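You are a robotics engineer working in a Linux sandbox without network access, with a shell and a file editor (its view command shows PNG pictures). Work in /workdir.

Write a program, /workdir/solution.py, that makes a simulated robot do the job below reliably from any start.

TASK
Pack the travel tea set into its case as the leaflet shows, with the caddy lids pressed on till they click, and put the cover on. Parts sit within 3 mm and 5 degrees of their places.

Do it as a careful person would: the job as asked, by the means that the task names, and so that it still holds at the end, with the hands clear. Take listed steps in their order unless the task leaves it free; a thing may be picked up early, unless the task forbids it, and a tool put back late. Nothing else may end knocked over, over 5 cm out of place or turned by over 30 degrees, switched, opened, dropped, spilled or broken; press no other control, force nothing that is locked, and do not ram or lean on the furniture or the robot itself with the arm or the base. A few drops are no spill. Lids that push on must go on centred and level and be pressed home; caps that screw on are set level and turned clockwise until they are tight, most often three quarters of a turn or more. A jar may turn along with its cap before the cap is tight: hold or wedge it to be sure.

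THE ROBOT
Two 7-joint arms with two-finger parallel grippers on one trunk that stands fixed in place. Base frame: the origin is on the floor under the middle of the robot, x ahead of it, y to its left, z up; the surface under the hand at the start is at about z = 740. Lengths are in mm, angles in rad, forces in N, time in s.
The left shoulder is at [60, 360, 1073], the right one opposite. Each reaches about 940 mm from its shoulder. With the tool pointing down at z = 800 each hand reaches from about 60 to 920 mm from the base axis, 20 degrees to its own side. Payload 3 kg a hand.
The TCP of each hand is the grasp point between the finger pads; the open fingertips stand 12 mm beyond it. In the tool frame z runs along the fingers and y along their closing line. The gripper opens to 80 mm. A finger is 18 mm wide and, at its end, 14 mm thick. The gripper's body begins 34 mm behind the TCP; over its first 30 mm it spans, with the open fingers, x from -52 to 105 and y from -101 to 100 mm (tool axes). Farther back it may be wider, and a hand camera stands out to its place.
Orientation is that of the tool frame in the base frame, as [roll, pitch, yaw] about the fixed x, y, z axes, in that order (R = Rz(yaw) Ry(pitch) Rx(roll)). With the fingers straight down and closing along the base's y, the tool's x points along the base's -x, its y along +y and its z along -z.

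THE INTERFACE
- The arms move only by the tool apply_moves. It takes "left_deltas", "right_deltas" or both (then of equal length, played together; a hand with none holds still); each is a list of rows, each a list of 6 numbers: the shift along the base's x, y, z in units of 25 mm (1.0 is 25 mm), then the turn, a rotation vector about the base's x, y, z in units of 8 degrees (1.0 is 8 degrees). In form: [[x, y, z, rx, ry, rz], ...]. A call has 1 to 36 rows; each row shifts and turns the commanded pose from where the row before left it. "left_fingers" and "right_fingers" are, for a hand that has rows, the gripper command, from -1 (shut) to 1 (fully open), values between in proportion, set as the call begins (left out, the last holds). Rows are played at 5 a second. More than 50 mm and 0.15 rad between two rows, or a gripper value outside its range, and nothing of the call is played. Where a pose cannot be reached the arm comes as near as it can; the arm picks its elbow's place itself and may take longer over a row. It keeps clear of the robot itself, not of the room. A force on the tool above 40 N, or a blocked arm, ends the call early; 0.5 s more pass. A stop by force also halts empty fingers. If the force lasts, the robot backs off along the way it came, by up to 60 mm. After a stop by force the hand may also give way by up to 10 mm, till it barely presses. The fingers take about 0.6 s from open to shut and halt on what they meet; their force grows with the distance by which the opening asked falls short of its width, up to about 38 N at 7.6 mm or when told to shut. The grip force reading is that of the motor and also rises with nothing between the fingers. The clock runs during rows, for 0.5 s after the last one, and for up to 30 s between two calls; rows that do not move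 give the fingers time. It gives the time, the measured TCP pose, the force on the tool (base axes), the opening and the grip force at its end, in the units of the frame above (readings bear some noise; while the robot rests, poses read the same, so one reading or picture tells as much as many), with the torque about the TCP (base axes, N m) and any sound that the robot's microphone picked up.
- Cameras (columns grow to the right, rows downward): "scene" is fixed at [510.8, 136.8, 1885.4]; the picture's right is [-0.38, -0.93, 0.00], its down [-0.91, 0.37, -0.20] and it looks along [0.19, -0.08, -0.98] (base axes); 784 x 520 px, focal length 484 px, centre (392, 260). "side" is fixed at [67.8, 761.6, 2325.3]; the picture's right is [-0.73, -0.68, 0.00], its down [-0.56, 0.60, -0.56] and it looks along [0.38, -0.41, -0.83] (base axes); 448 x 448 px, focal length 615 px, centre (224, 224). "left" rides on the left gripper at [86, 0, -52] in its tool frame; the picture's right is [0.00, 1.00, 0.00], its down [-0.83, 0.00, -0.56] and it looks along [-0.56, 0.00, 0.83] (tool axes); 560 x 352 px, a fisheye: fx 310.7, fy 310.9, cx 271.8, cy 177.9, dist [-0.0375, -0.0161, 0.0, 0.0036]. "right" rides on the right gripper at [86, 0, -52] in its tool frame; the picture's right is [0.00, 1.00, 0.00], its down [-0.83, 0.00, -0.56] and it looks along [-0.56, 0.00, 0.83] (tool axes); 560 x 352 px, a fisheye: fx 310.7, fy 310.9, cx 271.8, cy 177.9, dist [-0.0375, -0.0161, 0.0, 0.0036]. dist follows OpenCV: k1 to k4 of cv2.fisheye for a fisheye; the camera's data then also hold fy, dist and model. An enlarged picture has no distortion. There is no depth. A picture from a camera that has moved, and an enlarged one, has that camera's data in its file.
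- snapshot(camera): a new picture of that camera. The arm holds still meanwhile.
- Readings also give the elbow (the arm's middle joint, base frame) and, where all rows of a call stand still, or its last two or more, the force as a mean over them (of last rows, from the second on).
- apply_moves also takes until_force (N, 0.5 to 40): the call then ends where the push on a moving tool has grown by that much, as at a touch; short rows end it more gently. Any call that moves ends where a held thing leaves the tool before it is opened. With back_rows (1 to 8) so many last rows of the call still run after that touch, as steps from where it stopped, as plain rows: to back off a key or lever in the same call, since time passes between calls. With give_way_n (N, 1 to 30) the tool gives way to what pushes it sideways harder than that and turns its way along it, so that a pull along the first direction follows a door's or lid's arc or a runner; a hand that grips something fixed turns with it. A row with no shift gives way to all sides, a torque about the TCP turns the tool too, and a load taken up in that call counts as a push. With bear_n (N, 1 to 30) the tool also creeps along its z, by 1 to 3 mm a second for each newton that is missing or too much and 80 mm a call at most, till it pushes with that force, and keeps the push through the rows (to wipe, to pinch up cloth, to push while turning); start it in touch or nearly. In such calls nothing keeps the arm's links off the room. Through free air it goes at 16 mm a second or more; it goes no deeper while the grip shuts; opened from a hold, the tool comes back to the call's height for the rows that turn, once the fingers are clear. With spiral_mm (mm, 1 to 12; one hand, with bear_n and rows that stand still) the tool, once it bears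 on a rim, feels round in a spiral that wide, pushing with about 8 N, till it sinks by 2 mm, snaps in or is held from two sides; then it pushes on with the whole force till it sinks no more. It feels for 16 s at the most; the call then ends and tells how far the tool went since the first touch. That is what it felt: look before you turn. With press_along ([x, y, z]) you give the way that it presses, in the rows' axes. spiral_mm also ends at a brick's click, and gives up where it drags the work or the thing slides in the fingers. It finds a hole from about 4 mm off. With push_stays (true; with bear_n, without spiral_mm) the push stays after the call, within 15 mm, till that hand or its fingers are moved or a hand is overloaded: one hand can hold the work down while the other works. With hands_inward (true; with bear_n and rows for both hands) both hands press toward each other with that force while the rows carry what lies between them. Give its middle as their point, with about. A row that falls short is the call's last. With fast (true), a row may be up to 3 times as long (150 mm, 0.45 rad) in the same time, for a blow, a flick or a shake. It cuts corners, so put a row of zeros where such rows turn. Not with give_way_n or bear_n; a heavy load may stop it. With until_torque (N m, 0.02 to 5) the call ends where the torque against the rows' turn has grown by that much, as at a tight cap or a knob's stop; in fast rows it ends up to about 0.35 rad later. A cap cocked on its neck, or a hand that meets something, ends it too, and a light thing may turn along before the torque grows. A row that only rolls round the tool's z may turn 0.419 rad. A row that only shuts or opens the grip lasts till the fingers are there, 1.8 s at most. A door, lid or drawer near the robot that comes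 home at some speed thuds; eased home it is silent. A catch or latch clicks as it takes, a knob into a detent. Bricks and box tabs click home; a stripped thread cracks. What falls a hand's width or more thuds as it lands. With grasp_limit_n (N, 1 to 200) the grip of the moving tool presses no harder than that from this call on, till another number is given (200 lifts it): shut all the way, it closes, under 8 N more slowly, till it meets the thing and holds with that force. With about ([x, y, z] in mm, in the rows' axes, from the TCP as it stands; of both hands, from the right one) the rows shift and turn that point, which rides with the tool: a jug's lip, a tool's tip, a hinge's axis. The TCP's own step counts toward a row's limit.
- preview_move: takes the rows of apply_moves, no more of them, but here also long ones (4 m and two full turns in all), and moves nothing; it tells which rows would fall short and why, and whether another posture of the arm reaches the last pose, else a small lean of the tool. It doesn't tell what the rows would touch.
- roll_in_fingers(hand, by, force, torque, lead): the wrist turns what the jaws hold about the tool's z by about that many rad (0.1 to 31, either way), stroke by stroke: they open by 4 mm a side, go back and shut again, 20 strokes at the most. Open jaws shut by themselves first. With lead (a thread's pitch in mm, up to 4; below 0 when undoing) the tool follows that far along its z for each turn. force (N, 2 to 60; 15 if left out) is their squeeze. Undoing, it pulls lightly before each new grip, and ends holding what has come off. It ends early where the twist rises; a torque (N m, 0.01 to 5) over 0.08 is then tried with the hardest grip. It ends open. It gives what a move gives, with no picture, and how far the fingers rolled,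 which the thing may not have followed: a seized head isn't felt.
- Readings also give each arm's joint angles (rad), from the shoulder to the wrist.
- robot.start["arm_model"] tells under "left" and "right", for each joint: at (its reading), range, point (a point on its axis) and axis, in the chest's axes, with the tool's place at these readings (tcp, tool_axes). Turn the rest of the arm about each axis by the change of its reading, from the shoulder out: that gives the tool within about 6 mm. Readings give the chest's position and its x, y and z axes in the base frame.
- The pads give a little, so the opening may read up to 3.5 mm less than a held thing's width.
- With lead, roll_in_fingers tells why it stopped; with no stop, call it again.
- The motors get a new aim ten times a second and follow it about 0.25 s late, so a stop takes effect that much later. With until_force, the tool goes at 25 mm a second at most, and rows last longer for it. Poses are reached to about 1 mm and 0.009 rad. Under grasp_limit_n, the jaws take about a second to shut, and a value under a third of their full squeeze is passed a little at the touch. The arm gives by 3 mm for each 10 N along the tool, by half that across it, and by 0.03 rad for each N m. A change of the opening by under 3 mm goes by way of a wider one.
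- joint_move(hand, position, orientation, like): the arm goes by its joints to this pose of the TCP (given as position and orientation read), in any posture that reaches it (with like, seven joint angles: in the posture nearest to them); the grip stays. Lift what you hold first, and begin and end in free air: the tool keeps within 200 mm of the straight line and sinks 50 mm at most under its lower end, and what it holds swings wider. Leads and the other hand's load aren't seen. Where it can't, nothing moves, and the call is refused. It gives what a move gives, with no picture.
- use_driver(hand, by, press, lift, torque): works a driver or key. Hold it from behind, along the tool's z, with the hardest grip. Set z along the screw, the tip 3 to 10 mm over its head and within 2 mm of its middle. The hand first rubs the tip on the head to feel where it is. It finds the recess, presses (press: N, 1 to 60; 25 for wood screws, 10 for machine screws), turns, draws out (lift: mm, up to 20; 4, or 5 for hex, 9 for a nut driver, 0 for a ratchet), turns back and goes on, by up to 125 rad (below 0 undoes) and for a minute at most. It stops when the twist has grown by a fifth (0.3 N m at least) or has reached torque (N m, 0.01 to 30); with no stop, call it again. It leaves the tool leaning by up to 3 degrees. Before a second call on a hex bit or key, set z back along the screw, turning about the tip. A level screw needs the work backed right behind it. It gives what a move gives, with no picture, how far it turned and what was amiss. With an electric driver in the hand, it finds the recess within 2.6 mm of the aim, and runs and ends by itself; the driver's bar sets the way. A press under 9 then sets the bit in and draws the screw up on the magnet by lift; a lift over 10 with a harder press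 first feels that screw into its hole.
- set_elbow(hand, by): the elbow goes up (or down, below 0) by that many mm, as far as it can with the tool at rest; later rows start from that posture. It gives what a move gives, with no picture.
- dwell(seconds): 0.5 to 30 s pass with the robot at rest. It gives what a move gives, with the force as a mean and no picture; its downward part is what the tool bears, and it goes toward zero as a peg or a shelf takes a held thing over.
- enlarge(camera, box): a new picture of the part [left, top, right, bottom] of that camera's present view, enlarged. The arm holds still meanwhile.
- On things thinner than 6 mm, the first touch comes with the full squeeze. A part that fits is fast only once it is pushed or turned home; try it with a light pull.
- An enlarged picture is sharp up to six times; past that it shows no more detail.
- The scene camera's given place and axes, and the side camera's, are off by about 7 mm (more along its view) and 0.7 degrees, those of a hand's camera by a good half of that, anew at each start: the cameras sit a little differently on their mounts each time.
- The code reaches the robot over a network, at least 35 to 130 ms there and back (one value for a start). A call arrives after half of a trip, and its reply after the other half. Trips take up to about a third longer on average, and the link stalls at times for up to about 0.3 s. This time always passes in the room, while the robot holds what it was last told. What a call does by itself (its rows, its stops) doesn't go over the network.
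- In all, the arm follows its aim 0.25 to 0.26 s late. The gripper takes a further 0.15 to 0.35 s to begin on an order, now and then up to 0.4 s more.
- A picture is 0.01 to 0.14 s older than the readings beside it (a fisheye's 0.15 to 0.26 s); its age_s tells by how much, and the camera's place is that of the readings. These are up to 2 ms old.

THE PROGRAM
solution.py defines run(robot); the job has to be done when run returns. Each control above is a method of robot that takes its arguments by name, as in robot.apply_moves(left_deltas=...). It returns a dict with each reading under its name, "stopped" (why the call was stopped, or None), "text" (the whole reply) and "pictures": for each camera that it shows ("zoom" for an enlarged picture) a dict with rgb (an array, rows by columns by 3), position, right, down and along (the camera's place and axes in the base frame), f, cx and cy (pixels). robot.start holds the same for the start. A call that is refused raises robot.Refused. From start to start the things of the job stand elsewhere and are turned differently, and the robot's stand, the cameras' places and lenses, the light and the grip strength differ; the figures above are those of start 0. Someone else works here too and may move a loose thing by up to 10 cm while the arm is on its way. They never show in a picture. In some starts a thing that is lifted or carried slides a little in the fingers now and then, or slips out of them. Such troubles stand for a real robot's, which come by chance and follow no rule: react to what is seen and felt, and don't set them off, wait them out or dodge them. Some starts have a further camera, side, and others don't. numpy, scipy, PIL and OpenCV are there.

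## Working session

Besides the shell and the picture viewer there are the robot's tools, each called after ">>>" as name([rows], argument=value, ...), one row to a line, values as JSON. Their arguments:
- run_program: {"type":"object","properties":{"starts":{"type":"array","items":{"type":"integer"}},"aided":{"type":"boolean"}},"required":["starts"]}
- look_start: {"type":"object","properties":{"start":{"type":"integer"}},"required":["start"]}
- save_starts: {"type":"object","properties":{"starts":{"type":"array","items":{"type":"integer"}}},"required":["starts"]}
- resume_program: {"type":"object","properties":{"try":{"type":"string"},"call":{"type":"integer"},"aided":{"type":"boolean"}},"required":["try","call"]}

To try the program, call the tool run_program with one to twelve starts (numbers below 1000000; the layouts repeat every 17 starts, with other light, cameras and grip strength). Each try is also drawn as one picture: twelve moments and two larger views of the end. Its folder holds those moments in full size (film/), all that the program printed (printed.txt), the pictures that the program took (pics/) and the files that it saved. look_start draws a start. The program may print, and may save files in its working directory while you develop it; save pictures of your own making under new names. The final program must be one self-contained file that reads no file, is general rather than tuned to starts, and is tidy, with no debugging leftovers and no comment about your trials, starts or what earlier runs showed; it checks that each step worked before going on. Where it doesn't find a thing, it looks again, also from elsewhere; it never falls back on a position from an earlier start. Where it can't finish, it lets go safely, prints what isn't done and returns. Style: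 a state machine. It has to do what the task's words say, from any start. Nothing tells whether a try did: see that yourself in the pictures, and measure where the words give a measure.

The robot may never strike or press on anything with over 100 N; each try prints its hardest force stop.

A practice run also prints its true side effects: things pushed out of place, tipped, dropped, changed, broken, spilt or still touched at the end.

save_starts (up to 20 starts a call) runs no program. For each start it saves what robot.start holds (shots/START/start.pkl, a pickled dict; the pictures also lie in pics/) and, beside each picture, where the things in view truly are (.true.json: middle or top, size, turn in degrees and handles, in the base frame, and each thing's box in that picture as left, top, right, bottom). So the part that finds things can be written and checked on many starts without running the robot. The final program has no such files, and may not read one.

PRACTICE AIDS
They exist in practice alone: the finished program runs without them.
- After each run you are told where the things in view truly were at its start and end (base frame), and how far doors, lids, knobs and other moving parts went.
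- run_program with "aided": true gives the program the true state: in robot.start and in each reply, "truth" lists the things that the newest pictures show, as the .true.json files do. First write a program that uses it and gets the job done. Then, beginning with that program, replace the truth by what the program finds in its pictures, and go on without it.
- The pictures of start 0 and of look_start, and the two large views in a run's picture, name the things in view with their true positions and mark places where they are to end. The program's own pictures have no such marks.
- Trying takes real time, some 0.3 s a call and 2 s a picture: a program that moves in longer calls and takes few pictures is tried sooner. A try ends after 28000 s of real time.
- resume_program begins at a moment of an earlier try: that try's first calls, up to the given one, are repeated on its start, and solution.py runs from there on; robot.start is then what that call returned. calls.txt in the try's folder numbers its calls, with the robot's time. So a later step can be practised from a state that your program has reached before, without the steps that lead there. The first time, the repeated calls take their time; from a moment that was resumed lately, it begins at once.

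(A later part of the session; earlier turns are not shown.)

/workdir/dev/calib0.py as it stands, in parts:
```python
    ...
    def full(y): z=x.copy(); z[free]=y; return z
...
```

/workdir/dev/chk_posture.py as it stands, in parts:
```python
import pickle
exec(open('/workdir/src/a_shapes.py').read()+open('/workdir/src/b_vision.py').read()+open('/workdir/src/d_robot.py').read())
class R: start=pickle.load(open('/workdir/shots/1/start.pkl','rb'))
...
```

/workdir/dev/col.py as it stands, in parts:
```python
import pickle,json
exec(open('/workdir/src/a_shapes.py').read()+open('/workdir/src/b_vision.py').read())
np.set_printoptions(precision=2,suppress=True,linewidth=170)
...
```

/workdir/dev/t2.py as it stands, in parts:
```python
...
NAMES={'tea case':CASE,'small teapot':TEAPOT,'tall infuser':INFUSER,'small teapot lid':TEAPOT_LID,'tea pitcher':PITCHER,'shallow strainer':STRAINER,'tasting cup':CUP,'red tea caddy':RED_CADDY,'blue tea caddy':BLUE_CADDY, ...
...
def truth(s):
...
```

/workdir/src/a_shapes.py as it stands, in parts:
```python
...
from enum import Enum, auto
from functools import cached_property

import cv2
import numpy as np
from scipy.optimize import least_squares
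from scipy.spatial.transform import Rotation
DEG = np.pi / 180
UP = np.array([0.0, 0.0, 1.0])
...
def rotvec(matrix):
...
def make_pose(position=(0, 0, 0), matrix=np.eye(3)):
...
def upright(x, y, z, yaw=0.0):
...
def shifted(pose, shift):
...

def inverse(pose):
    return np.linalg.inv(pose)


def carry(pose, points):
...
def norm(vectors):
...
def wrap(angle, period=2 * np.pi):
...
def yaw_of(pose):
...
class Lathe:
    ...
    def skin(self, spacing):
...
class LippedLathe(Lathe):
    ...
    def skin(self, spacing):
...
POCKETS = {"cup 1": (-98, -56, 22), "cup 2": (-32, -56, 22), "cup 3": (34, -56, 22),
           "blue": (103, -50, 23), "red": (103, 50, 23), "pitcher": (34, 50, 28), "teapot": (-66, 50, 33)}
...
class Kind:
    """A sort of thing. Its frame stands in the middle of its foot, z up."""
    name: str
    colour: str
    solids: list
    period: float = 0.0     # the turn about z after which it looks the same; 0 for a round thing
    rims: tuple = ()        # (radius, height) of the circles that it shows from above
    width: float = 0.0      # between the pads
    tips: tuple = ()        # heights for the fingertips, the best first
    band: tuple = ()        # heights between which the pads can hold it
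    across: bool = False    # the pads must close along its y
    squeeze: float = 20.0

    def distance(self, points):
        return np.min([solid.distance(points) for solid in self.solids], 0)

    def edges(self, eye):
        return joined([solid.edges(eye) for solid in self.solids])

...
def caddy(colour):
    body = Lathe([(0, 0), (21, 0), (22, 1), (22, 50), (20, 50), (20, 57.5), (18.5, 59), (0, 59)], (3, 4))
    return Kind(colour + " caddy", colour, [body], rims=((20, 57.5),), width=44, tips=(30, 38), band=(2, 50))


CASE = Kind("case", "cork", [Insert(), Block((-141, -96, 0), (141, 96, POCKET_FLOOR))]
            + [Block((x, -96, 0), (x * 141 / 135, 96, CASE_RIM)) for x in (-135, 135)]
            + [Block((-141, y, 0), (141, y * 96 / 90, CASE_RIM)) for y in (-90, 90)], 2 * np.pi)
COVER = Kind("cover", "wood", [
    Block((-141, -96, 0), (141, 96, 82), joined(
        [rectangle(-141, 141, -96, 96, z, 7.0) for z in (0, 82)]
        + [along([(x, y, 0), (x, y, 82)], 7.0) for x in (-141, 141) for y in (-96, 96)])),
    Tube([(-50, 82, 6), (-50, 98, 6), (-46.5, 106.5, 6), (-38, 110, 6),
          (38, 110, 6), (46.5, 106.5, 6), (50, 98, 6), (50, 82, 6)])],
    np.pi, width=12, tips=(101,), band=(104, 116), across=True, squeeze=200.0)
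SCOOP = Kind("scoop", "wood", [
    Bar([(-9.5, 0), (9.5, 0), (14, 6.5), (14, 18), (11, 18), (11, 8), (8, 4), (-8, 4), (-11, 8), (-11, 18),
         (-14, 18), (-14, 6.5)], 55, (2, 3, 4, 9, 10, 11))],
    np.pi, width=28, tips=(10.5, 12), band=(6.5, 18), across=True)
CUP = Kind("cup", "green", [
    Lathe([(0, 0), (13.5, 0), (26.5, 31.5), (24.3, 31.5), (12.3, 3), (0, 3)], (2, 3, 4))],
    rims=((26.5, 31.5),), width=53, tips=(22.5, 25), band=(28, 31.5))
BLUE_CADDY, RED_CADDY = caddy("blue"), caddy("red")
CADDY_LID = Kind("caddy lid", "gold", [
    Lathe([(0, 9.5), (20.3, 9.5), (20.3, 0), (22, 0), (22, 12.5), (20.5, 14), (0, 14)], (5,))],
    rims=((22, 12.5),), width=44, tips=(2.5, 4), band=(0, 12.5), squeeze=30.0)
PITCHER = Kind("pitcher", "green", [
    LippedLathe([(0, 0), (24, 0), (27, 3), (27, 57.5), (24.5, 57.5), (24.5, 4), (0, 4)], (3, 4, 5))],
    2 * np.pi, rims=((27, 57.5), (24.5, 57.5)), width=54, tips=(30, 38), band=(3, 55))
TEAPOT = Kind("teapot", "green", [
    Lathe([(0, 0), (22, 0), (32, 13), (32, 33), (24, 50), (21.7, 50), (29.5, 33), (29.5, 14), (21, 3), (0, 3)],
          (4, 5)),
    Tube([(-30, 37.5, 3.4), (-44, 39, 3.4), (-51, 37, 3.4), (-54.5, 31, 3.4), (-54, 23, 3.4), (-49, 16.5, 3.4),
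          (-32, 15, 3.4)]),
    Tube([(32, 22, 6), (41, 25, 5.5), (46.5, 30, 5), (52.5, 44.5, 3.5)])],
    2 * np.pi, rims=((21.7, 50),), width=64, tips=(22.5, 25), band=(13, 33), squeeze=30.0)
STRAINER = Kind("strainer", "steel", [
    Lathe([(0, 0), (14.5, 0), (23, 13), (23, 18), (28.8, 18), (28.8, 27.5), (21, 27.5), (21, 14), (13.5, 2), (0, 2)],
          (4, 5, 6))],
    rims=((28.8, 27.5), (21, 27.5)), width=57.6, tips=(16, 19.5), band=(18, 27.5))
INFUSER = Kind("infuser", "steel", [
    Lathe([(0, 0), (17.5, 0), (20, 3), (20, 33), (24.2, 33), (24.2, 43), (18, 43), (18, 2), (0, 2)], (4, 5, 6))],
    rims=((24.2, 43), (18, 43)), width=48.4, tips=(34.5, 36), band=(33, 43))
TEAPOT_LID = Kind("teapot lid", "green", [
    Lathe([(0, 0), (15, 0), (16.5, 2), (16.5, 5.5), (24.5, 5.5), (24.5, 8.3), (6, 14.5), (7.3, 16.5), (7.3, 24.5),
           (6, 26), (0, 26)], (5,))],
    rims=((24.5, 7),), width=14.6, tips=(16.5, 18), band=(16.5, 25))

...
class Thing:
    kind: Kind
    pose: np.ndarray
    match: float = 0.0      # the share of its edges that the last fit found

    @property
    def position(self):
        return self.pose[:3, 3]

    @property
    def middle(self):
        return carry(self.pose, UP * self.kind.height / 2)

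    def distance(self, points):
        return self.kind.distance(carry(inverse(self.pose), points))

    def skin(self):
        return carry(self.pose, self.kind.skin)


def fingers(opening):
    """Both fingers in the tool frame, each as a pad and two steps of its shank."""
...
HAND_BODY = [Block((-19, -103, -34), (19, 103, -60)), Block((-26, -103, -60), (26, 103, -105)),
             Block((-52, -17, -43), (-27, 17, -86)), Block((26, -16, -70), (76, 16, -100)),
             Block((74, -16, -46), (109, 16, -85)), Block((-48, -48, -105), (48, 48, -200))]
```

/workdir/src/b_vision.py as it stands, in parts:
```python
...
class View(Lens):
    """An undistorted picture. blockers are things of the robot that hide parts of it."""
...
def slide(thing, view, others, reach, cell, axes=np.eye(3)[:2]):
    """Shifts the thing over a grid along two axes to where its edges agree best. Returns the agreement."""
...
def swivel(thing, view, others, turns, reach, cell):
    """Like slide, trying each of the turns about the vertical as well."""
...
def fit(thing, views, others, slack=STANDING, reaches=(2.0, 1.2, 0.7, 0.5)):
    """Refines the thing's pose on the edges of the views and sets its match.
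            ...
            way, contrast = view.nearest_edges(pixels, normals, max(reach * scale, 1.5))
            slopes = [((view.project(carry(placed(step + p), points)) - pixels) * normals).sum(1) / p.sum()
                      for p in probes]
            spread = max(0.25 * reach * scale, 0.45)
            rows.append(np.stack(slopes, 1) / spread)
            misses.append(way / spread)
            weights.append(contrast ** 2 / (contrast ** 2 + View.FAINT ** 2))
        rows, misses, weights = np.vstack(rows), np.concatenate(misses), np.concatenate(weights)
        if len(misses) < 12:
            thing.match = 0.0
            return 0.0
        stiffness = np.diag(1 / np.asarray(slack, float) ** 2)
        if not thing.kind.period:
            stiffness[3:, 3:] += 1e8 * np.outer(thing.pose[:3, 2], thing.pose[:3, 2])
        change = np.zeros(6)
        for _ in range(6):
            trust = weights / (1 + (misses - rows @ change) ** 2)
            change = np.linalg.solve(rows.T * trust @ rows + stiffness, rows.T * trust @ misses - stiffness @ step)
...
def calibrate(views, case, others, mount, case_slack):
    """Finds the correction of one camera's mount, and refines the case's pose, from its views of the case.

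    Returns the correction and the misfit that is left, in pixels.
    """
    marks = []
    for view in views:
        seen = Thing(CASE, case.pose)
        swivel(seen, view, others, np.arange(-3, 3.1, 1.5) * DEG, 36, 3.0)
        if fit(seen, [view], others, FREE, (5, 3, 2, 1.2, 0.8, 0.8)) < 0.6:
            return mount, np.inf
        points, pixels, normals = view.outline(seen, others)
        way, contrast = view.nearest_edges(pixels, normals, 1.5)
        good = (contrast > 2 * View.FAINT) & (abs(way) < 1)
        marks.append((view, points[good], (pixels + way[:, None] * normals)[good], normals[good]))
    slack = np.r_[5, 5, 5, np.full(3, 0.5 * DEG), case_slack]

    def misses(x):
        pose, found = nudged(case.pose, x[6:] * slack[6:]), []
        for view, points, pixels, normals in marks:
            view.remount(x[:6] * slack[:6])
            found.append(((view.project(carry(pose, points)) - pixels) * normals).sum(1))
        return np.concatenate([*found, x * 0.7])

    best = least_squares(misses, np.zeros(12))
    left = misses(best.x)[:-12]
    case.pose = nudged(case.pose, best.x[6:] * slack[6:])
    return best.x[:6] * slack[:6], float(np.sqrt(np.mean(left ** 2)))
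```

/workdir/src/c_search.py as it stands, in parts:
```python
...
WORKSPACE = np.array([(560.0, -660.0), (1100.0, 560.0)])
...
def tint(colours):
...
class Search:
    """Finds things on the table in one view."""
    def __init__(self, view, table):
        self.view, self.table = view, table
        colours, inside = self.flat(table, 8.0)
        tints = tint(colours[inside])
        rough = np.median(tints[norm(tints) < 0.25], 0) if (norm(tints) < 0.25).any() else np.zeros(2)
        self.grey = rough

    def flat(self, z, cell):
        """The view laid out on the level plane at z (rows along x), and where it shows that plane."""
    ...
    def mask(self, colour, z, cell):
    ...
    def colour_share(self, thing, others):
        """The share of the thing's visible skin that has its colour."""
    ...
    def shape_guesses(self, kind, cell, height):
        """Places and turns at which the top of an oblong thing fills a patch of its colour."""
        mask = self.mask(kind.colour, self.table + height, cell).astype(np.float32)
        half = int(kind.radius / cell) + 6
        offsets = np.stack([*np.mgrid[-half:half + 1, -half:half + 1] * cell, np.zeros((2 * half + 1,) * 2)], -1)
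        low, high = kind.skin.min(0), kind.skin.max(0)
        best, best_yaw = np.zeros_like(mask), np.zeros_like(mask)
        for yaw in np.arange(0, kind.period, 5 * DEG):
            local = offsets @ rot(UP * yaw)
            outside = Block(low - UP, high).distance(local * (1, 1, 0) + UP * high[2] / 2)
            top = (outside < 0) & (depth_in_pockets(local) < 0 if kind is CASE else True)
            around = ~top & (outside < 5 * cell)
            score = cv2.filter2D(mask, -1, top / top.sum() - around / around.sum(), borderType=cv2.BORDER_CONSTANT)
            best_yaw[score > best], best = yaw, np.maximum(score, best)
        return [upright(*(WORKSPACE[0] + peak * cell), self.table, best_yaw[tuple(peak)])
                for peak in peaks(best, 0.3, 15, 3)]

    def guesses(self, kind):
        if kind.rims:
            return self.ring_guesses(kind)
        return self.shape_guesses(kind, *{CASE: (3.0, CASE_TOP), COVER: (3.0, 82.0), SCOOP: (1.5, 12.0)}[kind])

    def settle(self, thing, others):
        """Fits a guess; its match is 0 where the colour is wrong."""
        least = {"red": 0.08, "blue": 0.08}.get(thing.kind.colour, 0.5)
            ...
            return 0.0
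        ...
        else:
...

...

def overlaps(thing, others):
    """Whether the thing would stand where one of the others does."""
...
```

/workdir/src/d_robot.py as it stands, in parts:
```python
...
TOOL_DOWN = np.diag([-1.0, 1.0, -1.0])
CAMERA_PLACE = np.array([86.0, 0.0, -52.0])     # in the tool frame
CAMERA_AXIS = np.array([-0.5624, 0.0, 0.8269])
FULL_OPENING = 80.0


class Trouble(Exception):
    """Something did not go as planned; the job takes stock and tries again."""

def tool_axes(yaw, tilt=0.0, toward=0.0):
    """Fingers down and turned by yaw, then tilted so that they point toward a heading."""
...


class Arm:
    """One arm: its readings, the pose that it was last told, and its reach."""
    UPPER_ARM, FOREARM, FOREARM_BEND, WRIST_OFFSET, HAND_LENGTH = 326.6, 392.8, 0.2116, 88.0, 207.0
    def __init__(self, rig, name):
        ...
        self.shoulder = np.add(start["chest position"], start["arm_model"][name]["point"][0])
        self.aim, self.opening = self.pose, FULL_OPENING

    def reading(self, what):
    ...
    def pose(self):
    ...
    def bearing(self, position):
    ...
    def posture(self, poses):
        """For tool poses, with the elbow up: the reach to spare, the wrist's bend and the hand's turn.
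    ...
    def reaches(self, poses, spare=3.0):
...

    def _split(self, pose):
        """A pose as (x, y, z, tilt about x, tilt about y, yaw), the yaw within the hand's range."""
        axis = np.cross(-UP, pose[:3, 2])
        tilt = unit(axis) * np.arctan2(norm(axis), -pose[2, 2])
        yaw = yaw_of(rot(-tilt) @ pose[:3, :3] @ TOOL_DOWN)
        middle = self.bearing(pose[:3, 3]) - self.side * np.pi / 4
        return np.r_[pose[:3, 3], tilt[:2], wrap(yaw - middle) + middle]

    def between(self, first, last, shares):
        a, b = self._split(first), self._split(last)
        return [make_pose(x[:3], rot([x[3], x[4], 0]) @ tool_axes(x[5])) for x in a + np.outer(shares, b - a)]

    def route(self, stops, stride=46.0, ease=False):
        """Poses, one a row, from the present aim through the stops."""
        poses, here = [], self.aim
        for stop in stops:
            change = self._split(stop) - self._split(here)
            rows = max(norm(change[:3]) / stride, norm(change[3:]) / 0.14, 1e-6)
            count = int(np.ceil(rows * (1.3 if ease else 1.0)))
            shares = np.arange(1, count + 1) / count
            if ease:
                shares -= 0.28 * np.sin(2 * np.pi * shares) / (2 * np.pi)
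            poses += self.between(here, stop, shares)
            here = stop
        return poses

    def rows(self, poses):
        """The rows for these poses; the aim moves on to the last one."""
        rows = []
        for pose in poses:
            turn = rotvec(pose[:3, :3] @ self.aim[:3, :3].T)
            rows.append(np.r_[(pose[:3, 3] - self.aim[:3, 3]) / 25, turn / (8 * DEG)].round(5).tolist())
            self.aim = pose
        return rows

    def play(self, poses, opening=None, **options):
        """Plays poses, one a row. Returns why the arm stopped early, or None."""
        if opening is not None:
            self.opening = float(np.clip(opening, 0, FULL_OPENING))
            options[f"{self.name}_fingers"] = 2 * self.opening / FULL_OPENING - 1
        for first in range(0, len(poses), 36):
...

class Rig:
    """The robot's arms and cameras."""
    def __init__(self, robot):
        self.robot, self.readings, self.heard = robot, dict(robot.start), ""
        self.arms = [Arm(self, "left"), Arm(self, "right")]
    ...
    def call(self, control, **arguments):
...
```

```bash
cd /workdir && python - <<'EOF'
import re
p='src/d_robot.py'; s=open(p).read()
a=s.index('def tool_axes'); b=s.index('class Arm:')
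s=s[:a]+'''def tool_axes(yaw, tilt=0.0, lean=0.0):
    """Fingers down, tilted about their closing line (above 0: the camera rises), then that line leaned and turned."""
    angles = np.stack(np.broadcast_arrays(yaw, lean, tilt), -1)
    return Rotation.from_euler("ZXY", angles.reshape(-1, 3)).as_matrix().reshape(*angles.shape, 3) @ TOOL_DOWN


'''+s[b:]
s=s.replace('''"""One arm: its readings, the pose that it was last told, and its reach."""''','''"""One arm: its readings, its reach and its moves. Every move starts from the measured pose."""''')
s=s.replace('''        self.aim, self.opening = self.pose, FULL_OPENING
''','')
a=s.index('    def _split'); b=s.index('class Rig:')
s=s[:a]+'''    def _split(self, pose):
        """A pose as (x, y, z, yaw, tilt, lean), the yaw within the hand's range."""
        yaw, lean, tilt = Rotation.from_matrix(pose[:3, :3] @ TOOL_DOWN).as_euler("ZXY")
        middle = self.bearing(pose[:3, 3]) - self.side * np.pi / 4
        return np.r_[pose[:3, 3], wrap(yaw - middle) + middle, tilt, lean]

    def between(self, first, last, shares):
        a, b = self._split(first), self._split(last)
        return np.array([make_pose(x[:3], tool_axes(*x[3:])) for x in a + np.outer(shares, b - a)])

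    def route(self, stops, stride):
        """Poses, one a row, through the stops; the steps are shorter near each stop."""
        poses = [self.pose]
        for stop in stops:
            change = self._split(stop) - self._split(poses[-1])
            count = int(1.3 * max(norm(change[:3]) / stride, abs(change[3:]).sum() / 0.14)) + 1
            shares = np.arange(1, count + 1) / count
            poses += list(self.between(poses[-1], stop, shares - 0.28 * np.sin(2 * np.pi * shares) / (2 * np.pi)))
        return poses

    def apply(self, rows, opening=None, **options):
        if opening is not None:
            options[f"{self.name}_fingers"] = float(np.clip(2 * opening / FULL_OPENING - 1, -1, 1))
        return self.rig.call("apply_moves", **{f"{self.name}_deltas": np.round(rows, 5).tolist()}, **options)

    def play(self, stops, stride=46.0, rest=1, **options):
        """Goes through the stops. Returns why the arm stopped early, or None."""
        poses = self.route(stops, stride)
        rows = [difference(b, a) / ROW_UNITS for a, b in zip(poses, poses[1:])] + [np.zeros(6)] * rest
        for first in range(0, len(rows), 36):
            stopped = self.apply(rows[first:first + 36], **options)["stopped"]
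            if stopped:
                return stopped
        return None

    def move(self, *stops, **options):
        """Goes through the stops in free air."""
        stopped = self.play(stops, **options)
        if stopped or norm(difference(stops[-1], self.pose) / (8, 8, 8, 0.1, 0.1, 0.1)) > 1:
            raise Trouble(f"the {self.name} arm did not get where it was sent: {stopped}")

    def trim(self, target, tolerance=0.45, tries=5):
        """Removes what is left between the measured pose and the target."""
        for _ in range(tries):
            miss = difference(target, self.pose)
            if norm(miss * (1, 1, 0.7, 30, 30, 30)) < tolerance:
                return
            self.move(target)

    def grip(self, opening, rows=4, **options):
        self.apply(np.zeros((rows, 6)), opening, **options)

    def viewpoint(self, target, distance, axes):
        return make_pose(target - axes @ (CAMERA_PLACE + distance * CAMERA_AXIS), axes)

    def home(self):
        return make_pose(self.shoulder + (350, self.side * 70, -40), tool_axes(0.0))


'''+s[b:]
s=s.replace("FULL_OPENING = 80.0\n","FULL_OPENING = 80.0\nROW_UNITS = np.repeat([25.0, 8 * DEG], 3)\n")
s=s.replace('''self.robot, self.readings, self.heard = robot, dict(robot.start), ""''','''self.robot, self.readings = robot, dict(robot.start)''')
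open(p,'w').write(s)

p='src/a_shapes.py'; s=open(p).read()
s=s.replace('''def inverse(pose):''','''def difference(pose, origin):
    """The step that nudges origin onto pose."""
    return np.r_[pose[:3, 3] - origin[:3, 3], rotvec(pose[:3, :3] @ origin[:3, :3].T)]


def inverse(pose):''')
s=s.replace('''    tips: tuple = ()        # heights for the fingertips, the best first
    band: tuple = ()        # heights between which the pads can hold it
''','''    grips: tuple = ()       # (height of the fingertips, offset of the pads from its axis, cost)
''')
s=s.replace("width=44, tips=(30, 38), band=(2, 50))","width=44,\n                grips=((30, 0, 0), (37, 0, 1)))")
s=s.replace("tips=(101,), band=(104, 116), ","grips=((101, 0, 0),), ")
s=s.replace("tips=(10.5, 12), band=(6.5, 18), ","grips=((10.5, 0, 0), (12, 0, 1)), ")
s=s.replace("tips=(22.5, 25), band=(28, 31.5))","grips=((23, 0, 0), (25, 0, 1)))")
s=s.replace("tips=(2.5, 4), band=(0, 12.5), ","grips=((2.5, 0, 0), (4, 0, 1)), ")
s=s.replace("tips=(30, 38), band=(3, 55))","grips=((30, 0, 0), (38, 0, 1)))")
s=s.replace("width=64, tips=(22.5, 25), band=(13, 33), squeeze=30.0)","width=64, squeeze=30.0,\n    grips=((22.5, 0, 0), (25, 0, 1), (22.5, 5, 1.5), (11, 0, 0), (11, 6, 1), (11, 12, 3), (11, 17, 5), (11, 21, 7)))")
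s=s.replace("tips=(16, 19.5), band=(18, 27.5))","grips=((16, 0, 0), (19.5, 0, 1)))")
s=s.replace("tips=(34.5, 36), band=(33, 43))","grips=((34.5, 0, 0), (36, 0, 1)))")
s=s.replace("tips=(16.5, 18), band=(16.5, 25))","grips=((16.5, 0, 0), (18, 0, 1)))")
s=s.replace('''    match: float = 0.0      # the share of its edges that the last fit found
''','''    match: float = 0.0      # the share of its edges that the last fit found
    edges_seen: int = 0     # how many points of its edges that fit had in view
''')
open(p,'w').write(s)

p='src/b_vision.py'; s=open(p).read()
s=s.replace('''        if len(misses) < 12:
            thing.match = 0.0''','''        thing.edges_seen = len(misses)
        if len(misses) < 12:
            thing.match = 0.0''')
s=s.replace("np.arange(-3, 3.1, 1.5) * DEG, 36, 3.0)","np.arange(-4.5, 4.6, 1.5) * DEG, 48, 3.0)")
open(p,'w').write(s)

p='src/c_search.py'; s=open(p).read()
a=s.index('    def settle'); b=s.index('def overlaps')
s=s[:a]+'''    def has_its_colour(self, thing, others):
        return self.colour_share(thing, others) > (0.08 if thing.kind.colour in ("red", "blue") else 0.68)

    def settle(self, thing, others):
        """Fits a guess. Returns the evidence for it: the edges found, less a price for those missed."""
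        if thing.kind in (TEAPOT, PITCHER):
            swivel(thing, self.view, others, np.arange(0, 360, 8) * DEG, 3, 1.0)
        elif thing.kind.period:
            swivel(thing, self.view, others, np.arange(-4, 4.1, 2) * DEG, thing.kind.radius / 4, 2.0)
        else:
            slide(thing, self.view, others, 3, 1.0)
        fit(thing, [self.view], others)
        return thing.edges_seen * (thing.match - 0.4) * self.has_its_colour(thing, others)

    def find(self, wanted, known):
        """The things, of the wanted kinds and beside the known ones, that the view shows."""
        sites = []
        for kind in dict.fromkeys(wanted):
            guesses = (Thing(kind, pose) for pose in self.guesses(kind))
            likely = (thing for thing in guesses if not overlaps(thing, known)
                      and (kind.radius > 50 and not kind.rims or self.has_its_colour(thing, known)))
            for thing in islice(likely, wanted.count(kind) + 4):
                evidence = self.settle(thing, known)
                if evidence > 4 and not overlaps(thing, known):
                    sites.append((evidence, thing))
        groups = []
        for evidence, thing in sorted(sites, key=lambda site: -site[0]):
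            group = next((group for first, group in groups if overlaps(thing, [first])), None)
            if group is None:
                groups.append((thing, group := {}))
            group.setdefault(thing.kind, (evidence, thing))
        table = np.array([[group.get(kind, (0,))[0] for kind in wanted] for _, group in groups]).reshape(-1, len(wanted))
        return [groups[i][1][wanted[j]][1] for i, j in zip(*linear_sum_assignment(-table)) if table[i, j] > 0]


'''+s[b:]
s=s.replace('''        rough = np.median(tints[norm(tints) < 0.25], 0) if (norm(tints) < 0.25).any() else np.zeros(2)
        self.grey = rough''','''        self.grey = np.median(np.vstack([tints[norm(tints) < 0.25], (0, 0)]), 0)''')
open(p,'w').write(s)
p='src/a_shapes.py'; s=open(p).read()
s=s.replace("from functools import cached_property\n","from functools import cached_property\nfrom itertools import islice\n").replace("import least_squares","import least_squares, linear_sum_assignment")
open(p,'w').write(s)
EOF
sed -i "s/print(s,f'{t:.1f}s'.*/print(s,f'{t:.1f}s','MISSING',[k.name for k in w],'|','; '.join(o for o in out if 'caddy lid' in o or float(o.split(' e')[1].split()[0])>8 or 'cover' in o or 'teapot e' in o or 'pitcher' in o))/" dev/t2.py; python dev/t2.py 0 1 2 3 4 5 6 7 8
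```

```text
0 10.9s MISSING [] | pitcher e0.6 y0 m0.87; teapot e0.7 y-0 m0.77; cover e0.9 y-0 m0.66; caddy lid [ 659.5 -266.5] m0.52; caddy lid [ 658.7 -344.4] m0.52
1 9.7s MISSING [] | pitcher e5.4 y-2 m0.91; teapot e5.4 y-1 m0.81; cover e7.1 y-1 m0.66; caddy lid [ 626.  -369.7] m0.64; caddy lid [ 625.8 -292.1] m0.52
2 10.2s MISSING [] | cover e4.4 y-1 m0.70; pitcher e2.9 y-1 m0.81; teapot e3.1 y-179 m0.76; caddy lid [ 641.  -370.1] m0.51; caddy lid [ 640.7 -241.5] m0.49
3 10.3s MISSING ['cover'] | teapot e0.4 y-0 m0.72; pitcher e0.1 y-1 m0.59; caddy lid [ 645.9 -261.1] m0.75; caddy lid [ 659.2 -361.8] m0.69
4 10.8s MISSING [] | pitcher e0.8 y-0 m0.86; teapot e0.9 y0 m0.76; cover e0.5 y0 m0.64; caddy lid [ 633.  -373.6] m0.49; caddy lid [ 633.1 -293.5] m0.49
5 10.3s MISSING [] | cover e2.1 y0 m0.77; teapot e0.5 y0 m0.82; pitcher e0.2 y-0 m0.88; caddy lid [ 639.  -290.9] m0.64; caddy lid [ 667.5 -386.6] m0.50
6 10.1s MISSING ['cover'] | teapot e1.9 y0 m0.78; pitcher e0.9 y-1 m0.75; caddy lid [ 656.4 -294.9] m0.58; caddy lid [ 628.7 -381. ] m0.58
7 12.5s MISSING ['cover'] | teapot e0.4 y0 m0.78; pitcher e1.1 y-0 m0.83; caddy lid [ 657.2 -380.6] m0.58; caddy lid [ 681.8 -298.2] m0.56
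8 12.2s MISSING ['cover'] | pitcher e3.1 y-0 m0.78; teapot e3.4 y0 m0.67; caddy lid [ 670.7 -363.2] m0.63; caddy lid [ 648.  -272.1] m0.59
```

```bash
cd /workdir && cat > tmp/m.py <<'EOF'
exec(open('/workdir/dev/t2.py').read().split("if __name__")[0])
ims=[]
for s in (0,3,6,7,8):
    d=pickle.load(open(glob.glob(f'/workdir/runs/*_start{s}/pano.pkl')[-1],'rb')); v=View(d['data'],d['mounts']['scene'])
    S=Search(v,740.); c,_=S.flat(822.,3.); m=S.mask('wood',822.,3.)
    ims.append(np.hstack([c.astype(np.uint8),np.dstack([m*255]*3).astype(np.uint8)]))
    x=[x for x in truth(s) if x['name']=='case cover'][0]; i,j=((np.array(x['centre'][:2])-WORKSPACE[0])/3).astype(int)
    t=(tint(c)-S.grey)[i+10:i+25,j-30:j+30].reshape(-1,2); h=np.degrees(np.arctan2(t[:,1],t[:,0])); print(s,S.grey,np.percentile(h,[5,50,95]),[(g[:2,3],round(yaw_of(g)/DEG)) for g in S.guesses(COVER)])
cv2.imwrite('tmp/m.png',np.vstack(ims)[...,::-1])
EOF
python tmp/m.py
```

```text
0 [-0.  0.] [43.1 46.6 48.6] [(array([926., 249.]), 90), (array([902., 249.]), 90), (array([890., 204.]), 0)]
3 [0.  0.1] [42.9 46.4 48.4] [(array([914., 168.]), 0), (array([917., 168.]), 0), (array([941., 168.]), 0)]
6 [-0.  0.] [42.6 45.9 47.8] [(array([881., 159.]), 0), (array([884., 159.]), 0), (array([890., 159.]), 0)]
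7 [-0.  -0.1] [42.5 46.1 48. ] [(array([872., 210.]), 0), (array([875., 210.]), 0), (array([881., 210.]), 0)]
8 [-0.  0.] [42.8 46.4 48.4] [(array([872., 174.]), 0), (array([875., 174.]), 0), (array([881., 174.]), 0)]
```

View /workdir/tmp/m.png

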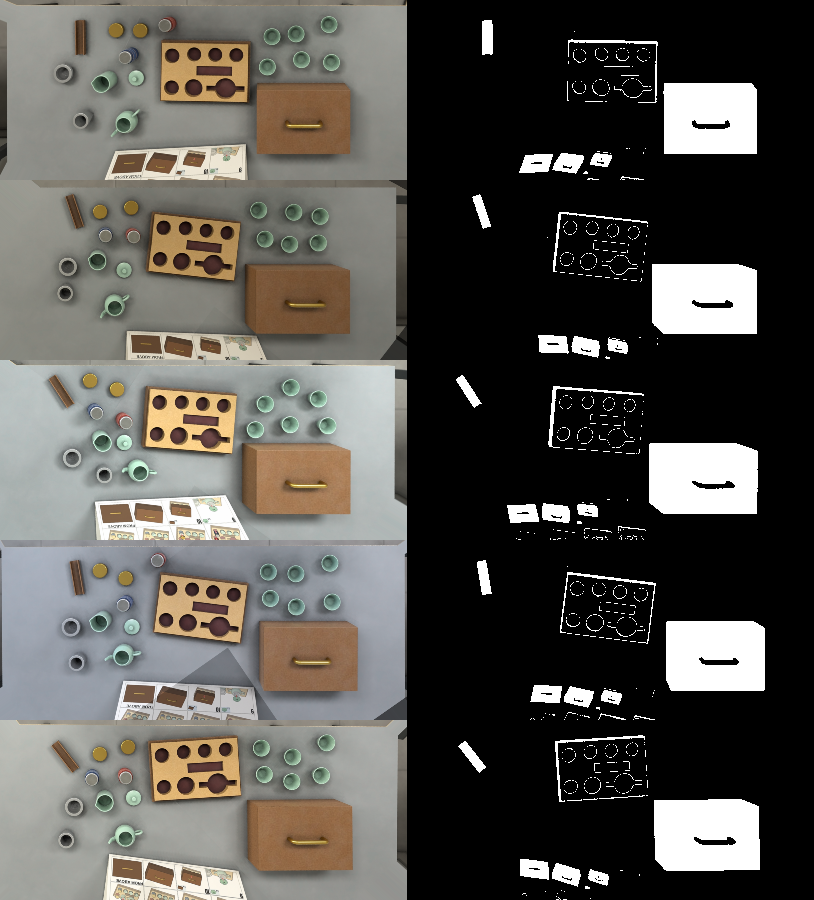

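```bash
cd /workdir && python - <<'EOF'
p='src/c_search.py'; s=open(p).read()
s=s.replace("half = int(kind.radius / cell) + 6","half = int(kind.radius / cell) + 9")
s=s.replace('''            around = ~top & (outside < 5 * cell)
            score = cv2.filter2D(mask, -1, top / top.sum() - around / around.sum(), borderType=cv2.BORDER_CONSTANT)
''','''            around = ~top & (outside < 8 * cell)
            kernel = top / top.sum() - 0.7 * around / around.sum()
            score = cv2.filter2D(mask, -1, kernel, borderType=cv2.BORDER_CONSTANT)
''')
s=s.replace("COVER: (3.0, 82.0)","COVER: (3.0, 41.0)")
s=s.replace('''        if thing.kind in (TEAPOT, PITCHER):
            swivel(thing, self.view, others, np.arange(0, 360, 8) * DEG, 3, 1.0)
''','''        if thing.kind in (TEAPOT, PITCHER):
            swivel(thing, self.view, others, np.arange(0, 360, 8) * DEG, 3, 1.0)
            fit(thing, [self.view], others)
            swivel(thing, self.view, others, np.r_[-4:5:2, 176:185:2] * DEG, 0.5, 0.5)
''')
open(p,'w').write(s)
EOF
cat > src/e_plan.py <<'EOF'


# ---------------------------------------------------------------- planning grasps

class Relief:
    """The heights of things over the table, widened by a choice of margins."""

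    def __init__(self, things, table):
        self.low = WORKSPACE[0] - 100
        self.heights = np.full(np.rint(np.ptp(WORKSPACE, axis=0) + 200).astype(int), table, np.float32)
        for thing in things:
            points = carry(thing.pose, thing.kind.fine_skin)
            np.maximum.at(self.heights, self._cells(points), points[:, 2].astype(np.float32))
        self.widened = {}

    def _cells(self, points):
        cells = np.clip((points[..., :2] - self.low + 0.5).astype(int), 0, np.array(self.heights.shape) - 1)
        return cells[..., 0], cells[..., 1]

    def rise(self, poses, points, margin):
        """For each pose, how far it must go up for its points to clear everything."""
        if margin not in self.widened:
            disc = norm(np.moveaxis(np.mgrid[-margin:margin + 1, -margin:margin + 1], 0, -1)) < margin + 0.5
            self.widened[margin] = cv2.dilate(self.heights, disc.astype(np.uint8))
        placed = points @ np.swapaxes(poses[..., :3, :3], -1, -2) + poses[..., None, :3, 3]
        return (self.widened[margin][self._cells(placed)] - placed[..., 2]).max(-1)


BODY_POINTS = np.vstack([block.skin(14.0) for block in HAND_BODY])
LET_GO = 5.0        # by how much the fingers are wider than a thing when they leave it
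MARGINS = {1: 6.0, 2: 3.5, 3: 2.2, 5: 1.0, 8: 0.3, 12: 0.0}      # room beside the fingers, and its cost


def finger_points(opening):
    return np.vstack([block.skin(4.6) for block in fingers(opening)])


def hand_points(opening):
    return np.vstack([finger_points(opening), BODY_POINTS])


def grasps(kind):
    """Tool poses in a thing's frame, by style and by turn about its axis, with the styles' costs."""
    yaws = np.array([0, np.pi]) if kind.across else np.arange(0, 360, 7.5) * DEG
    if kind is COVER:
        slants = [(0, lean) for lean in range(-36, 37, 6)]
    else:
        slants = [(tilt, 0) for tilt in (-24, -16, -8, 0, 8, 16, 24, 30, 35, 40, 45)]
    poses, costs = [], []
    for tips, offset, cost in kind.grips:
        for tilt, lean in np.array(slants) * DEG:
            for shift in {offset, -offset}:
                axes = tool_axes(0.0, tilt, lean)
                pad = np.array([shift, 0, tips + 9 * (np.cos(tilt) + abs(np.sin(tilt)))])
                poses.append([upright(0, 0, 0, yaw) @ make_pose(pad - 3 * axes[:, 2], axes) for yaw in yaws])
                costs.append(cost + (np.hypot(tilt, lean) / (22 * DEG)) ** 2)
    return np.array(poses), np.array(costs), yaws


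@dataclass
class Plan:
    arm: Arm
    thing: Thing
    goal: np.ndarray        # the thing's pose at the end
    grasp: np.ndarray       # the tool's pose in the thing's frame
    opening: float          # of the fingers as they come down round the thing
    cost: float


class Planner:
    """Chooses the arm and the grasp that take a thing from where it is to a goal."""

    def __init__(self, arms, thing, others, table):
        self.arms, self.thing = arms, thing
        self.relief, self.own = Relief(others, table), Relief([thing], table - 50)
        self.fingers = finger_points(thing.kind.width + LET_GO)
        self.grasps, self.styles, self.yaws = grasps(thing.kind)
        clear = self.own.rise(thing.pose @ self.grasps, finger_points(thing.kind.width + 9), 3) < -0.3
        self.picks = {arm: self._rate(arm, thing.pose @ self.grasps, clear) for arm in arms}

    def _rate(self, arm, poses, possible):
        """The cost of having the hand at each of the poses, and the room that its fingers have there."""
        spare, bend, turn = arm.posture(poses)
        possible = possible & arm.reaches(poses) & (poses[..., 2, 2] < -0.64)
        possible[possible] = arm.reaches(poses[possible] + make_pose(UP * 70) - np.eye(4))
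        possible[possible] = self.relief.rise(poses[possible], BODY_POINTS, 12) < -5
        room, cost = np.zeros(possible.shape), np.full(possible.shape, np.inf)
        for margin, price in MARGINS.items():
            possible[possible] = self.relief.rise(poses[possible], self.fingers, margin) < -1
            room[possible], cost[possible] = margin, price
        strain = 4 * np.exp(-spare.clip(0) / 8) + 3 * np.exp((0.4 - bend) / 0.1) + ((turn + 0.6) / 2.2) ** 2
        return cost + strain + 40 * poses[..., 2, 1] ** 2 * (self.thing.kind is not COVER), room

    def plan(self, goal, gap=0.0):
        """The cheapest plan, or None. The thing is let go that gap above the goal."""
        kind, plans = self.thing.kind, []
        spins = self.yaws[:, None] - self.yaws
        allowed = np.abs(wrap(spins, kind.period)) < 0.01 if kind.period else np.ones(spins.shape, bool)
        for arm, (picks, room) in self.picks.items():
            ends = shifted(goal, UP * gap) @ self.grasps
            places, _ = self._rate(arm, ends, np.isfinite(picks).any(1, keepdims=True) & (self.yaws >= 0))
            turns = arm.posture(self.thing.pose @ self.grasps)[2][:, :, None] - arm.posture(ends)[2][:, None]
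            costs = self.styles[:, None, None] + picks[:, :, None] + places[:, None] + 0.4 * abs(turns)
            costs = np.where(allowed, costs, np.inf)
            for style, i, j in zip(*np.unravel_index(np.argsort(costs, None)[:300], costs.shape)):
                if np.isinf(costs[style, i, j]):
                    break
                first, last = (shifted(pose, UP * 70) for pose in (self.thing.pose @ self.grasps[style, i], ends[style, j]))
                if arm.reaches(arm.between(first, last, np.linspace(0, 1, 12)), 0.0).all():
                    opening = min(kind.width + LET_GO + np.clip(2 * room[style, i] - 4, 0, 9), FULL_OPENING)
                    plans.append(Plan(arm, self.thing, goal @ upright(0, 0, 0, spins[j, i]), self.grasps[style, i],
                                      opening, costs[style, i, j]))
                    break
        return min(plans, key=lambda plan: plan.cost, default=None)
EOF
cat > dev/t3.py <<'EOF'
exec(open('/workdir/dev/t2.py').read().split("if __name__")[0])
exec(''.join(open(f'/workdir/src/{n}.py').read() for n in('d_robot','e_plan')))
SEQ=[(SCOOP,(-30,-5),27,0)]+[(CUP,POCKETS[f'cup {i}'],16+n,g) for n,g in((0,0),(6.5,3)) for i in(1,2,3)]+[(BLUE_CADDY,POCKETS['blue'],16,0),(RED_CADDY,POCKETS['red'],16,0),(CADDY_LID,POCKETS['blue'],66,0),(CADDY_LID,POCKETS['red'],66,0),(PITCHER,POCKETS['pitcher'],16,0),(TEAPOT,POCKETS['teapot'],16,0),(STRAINER,POCKETS['pitcher'],55.5,0),(INFUSER,POCKETS['teapot'],33,0),(TEAPOT_LID,POCKETS['teapot'],70.5,0),(COVER,(0,0),26,0)]
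for s in map(int,sys.argv[1:]):
    class R: start=pickle.load(open(f'/workdir/shots/{s}/start.pkl','rb'))
    rig=Rig(R); T=[Thing(NAMES[x['name']],upright(*x['centre'][:2],740,x['yaw']*DEG)) for x in truth(s)]
    case=[t for t in T if t.kind is CASE][0]; T+= [Thing(CADDY_LID,upright(630,y,740)) for y in(-290,-375)]; loose=[t for t in T if t is not case]; out=[]; t0=time.time()
    for kind,xy,z,gap in SEQ:
        t=min((t for t in loose if t.kind is kind),key=lambda t:norm(t.position-case.position)); goal=case.pose@upright(*xy[:2],z)
        p=Planner(rig.arms,t,[o for o in T if o is not t],740.).plan(goal,gap)
        if p:
            y,l,ti=Rotation.from_matrix(p.grasp[:3,:3]@TOOL_DOWN).as_euler('ZXY')/DEG
            if p.cost>float(__import__('os').environ.get('C',0)): out.append(f"{kind.name}:{p.arm.name[0]} c{p.cost:.1f} t{ti+l:.0f}")
        else: out.append(f'{kind.name}:NONE')
        t.pose=goal; loose.remove(t)
    print(s,f'{time.time()-t0:.0f}s','; '.join(out))
EOF
(python dev/t2.py 2 3 6 7 8 > tmp/o1 &) ; python dev/t3.py 0 1; C=8 python dev/t3.py 2 3 4 5; cat tmp/o1
```

```text
0 23s scoop:r c2.9 t0; cup:l c1.3 t8; cup:r c3.8 t-8; cup:l c4.1 t-8; cup:l c1.3 t8; cup:l c1.2 t0; cup:l c3.0 t-16; blue caddy:r c0.2 t8; red caddy:r c1.6 t16; caddy lid:r c2.7 t8; caddy lid:r c3.8 t16; pitcher:r c2.3 t-16; teapot:NONE; strainer:r c2.3 t-16; infuser:r c7.6 t35; teapot lid:r c2.8 t-24; cover:NONE
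1 22s scoop:NONE; cup:l c0.8 t8; cup:l c2.6 t8; cup:l c1.7 t-8; cup:l c1.3 t8; cup:l c1.4 t8; cup:l c2.1 t-8; blue caddy:r c0.2 t8; red caddy:r c0.2 t0; caddy lid:r c2.7 t8; caddy lid:r c2.9 t8; pitcher:r c0.9 t-8; teapot:r c7.0 t30; strainer:r c2.6 t-16; infuser:r c2.1 t-16; teapot lid:r c0.8 t-8; cover:NONE
2 23s teapot:NONE; cover:NONE
3 22s teapot:NONE; cover:NONE
4 21s scoop:NONE; teapot:NONE; cover:NONE
5 20s scoop:NONE; cup:l c9.2 t8; teapot:NONE; infuser:r c8.3 t35; cover:NONE
2 18.4s MISSING [] | teapot e3.0 y-0 m0.81; cover e4.4 y-1 m0.70; pitcher e2.9 y-1 m0.81; caddy lid [ 641.  -370.1] m0.51; caddy lid [ 640.7 -241.5] m0.49
3 18.7s MISSING [] | cover e0.7 y-0 m0.66; teapot e0.4 y-0 m0.72; pitcher e0.1 y-1 m0.59; caddy lid [ 645.9 -261.1] m0.75; caddy lid [ 659.2 -361.8] m0.69
6 18.5s MISSING [] | cover e0.9 y-0 m0.80; teapot e1.9 y0 m0.78; pitcher e0.9 y-1 m0.75; caddy lid [ 656.4 -294.9] m0.58; caddy lid [ 628.7 -381. ] m0.58
7 21.0s MISSING [] | teapot e0.4 y0 m0.78; pitcher e1.1 y0 m0.82; cover e1.5 y-0 m0.68; caddy lid [ 657.2 -380.6] m0.58; caddy lid [ 681.8 -298.2] m0.56
8 19.0s MISSING [] | cover e3.4 y-0 m0.69; pitcher e3.1 y-0 m0.77; teapot e3.1 y-1 m0.68; caddy lid [ 670.7 -363.2] m0.63; caddy lid [ 648.  -272.1] m0.59
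```

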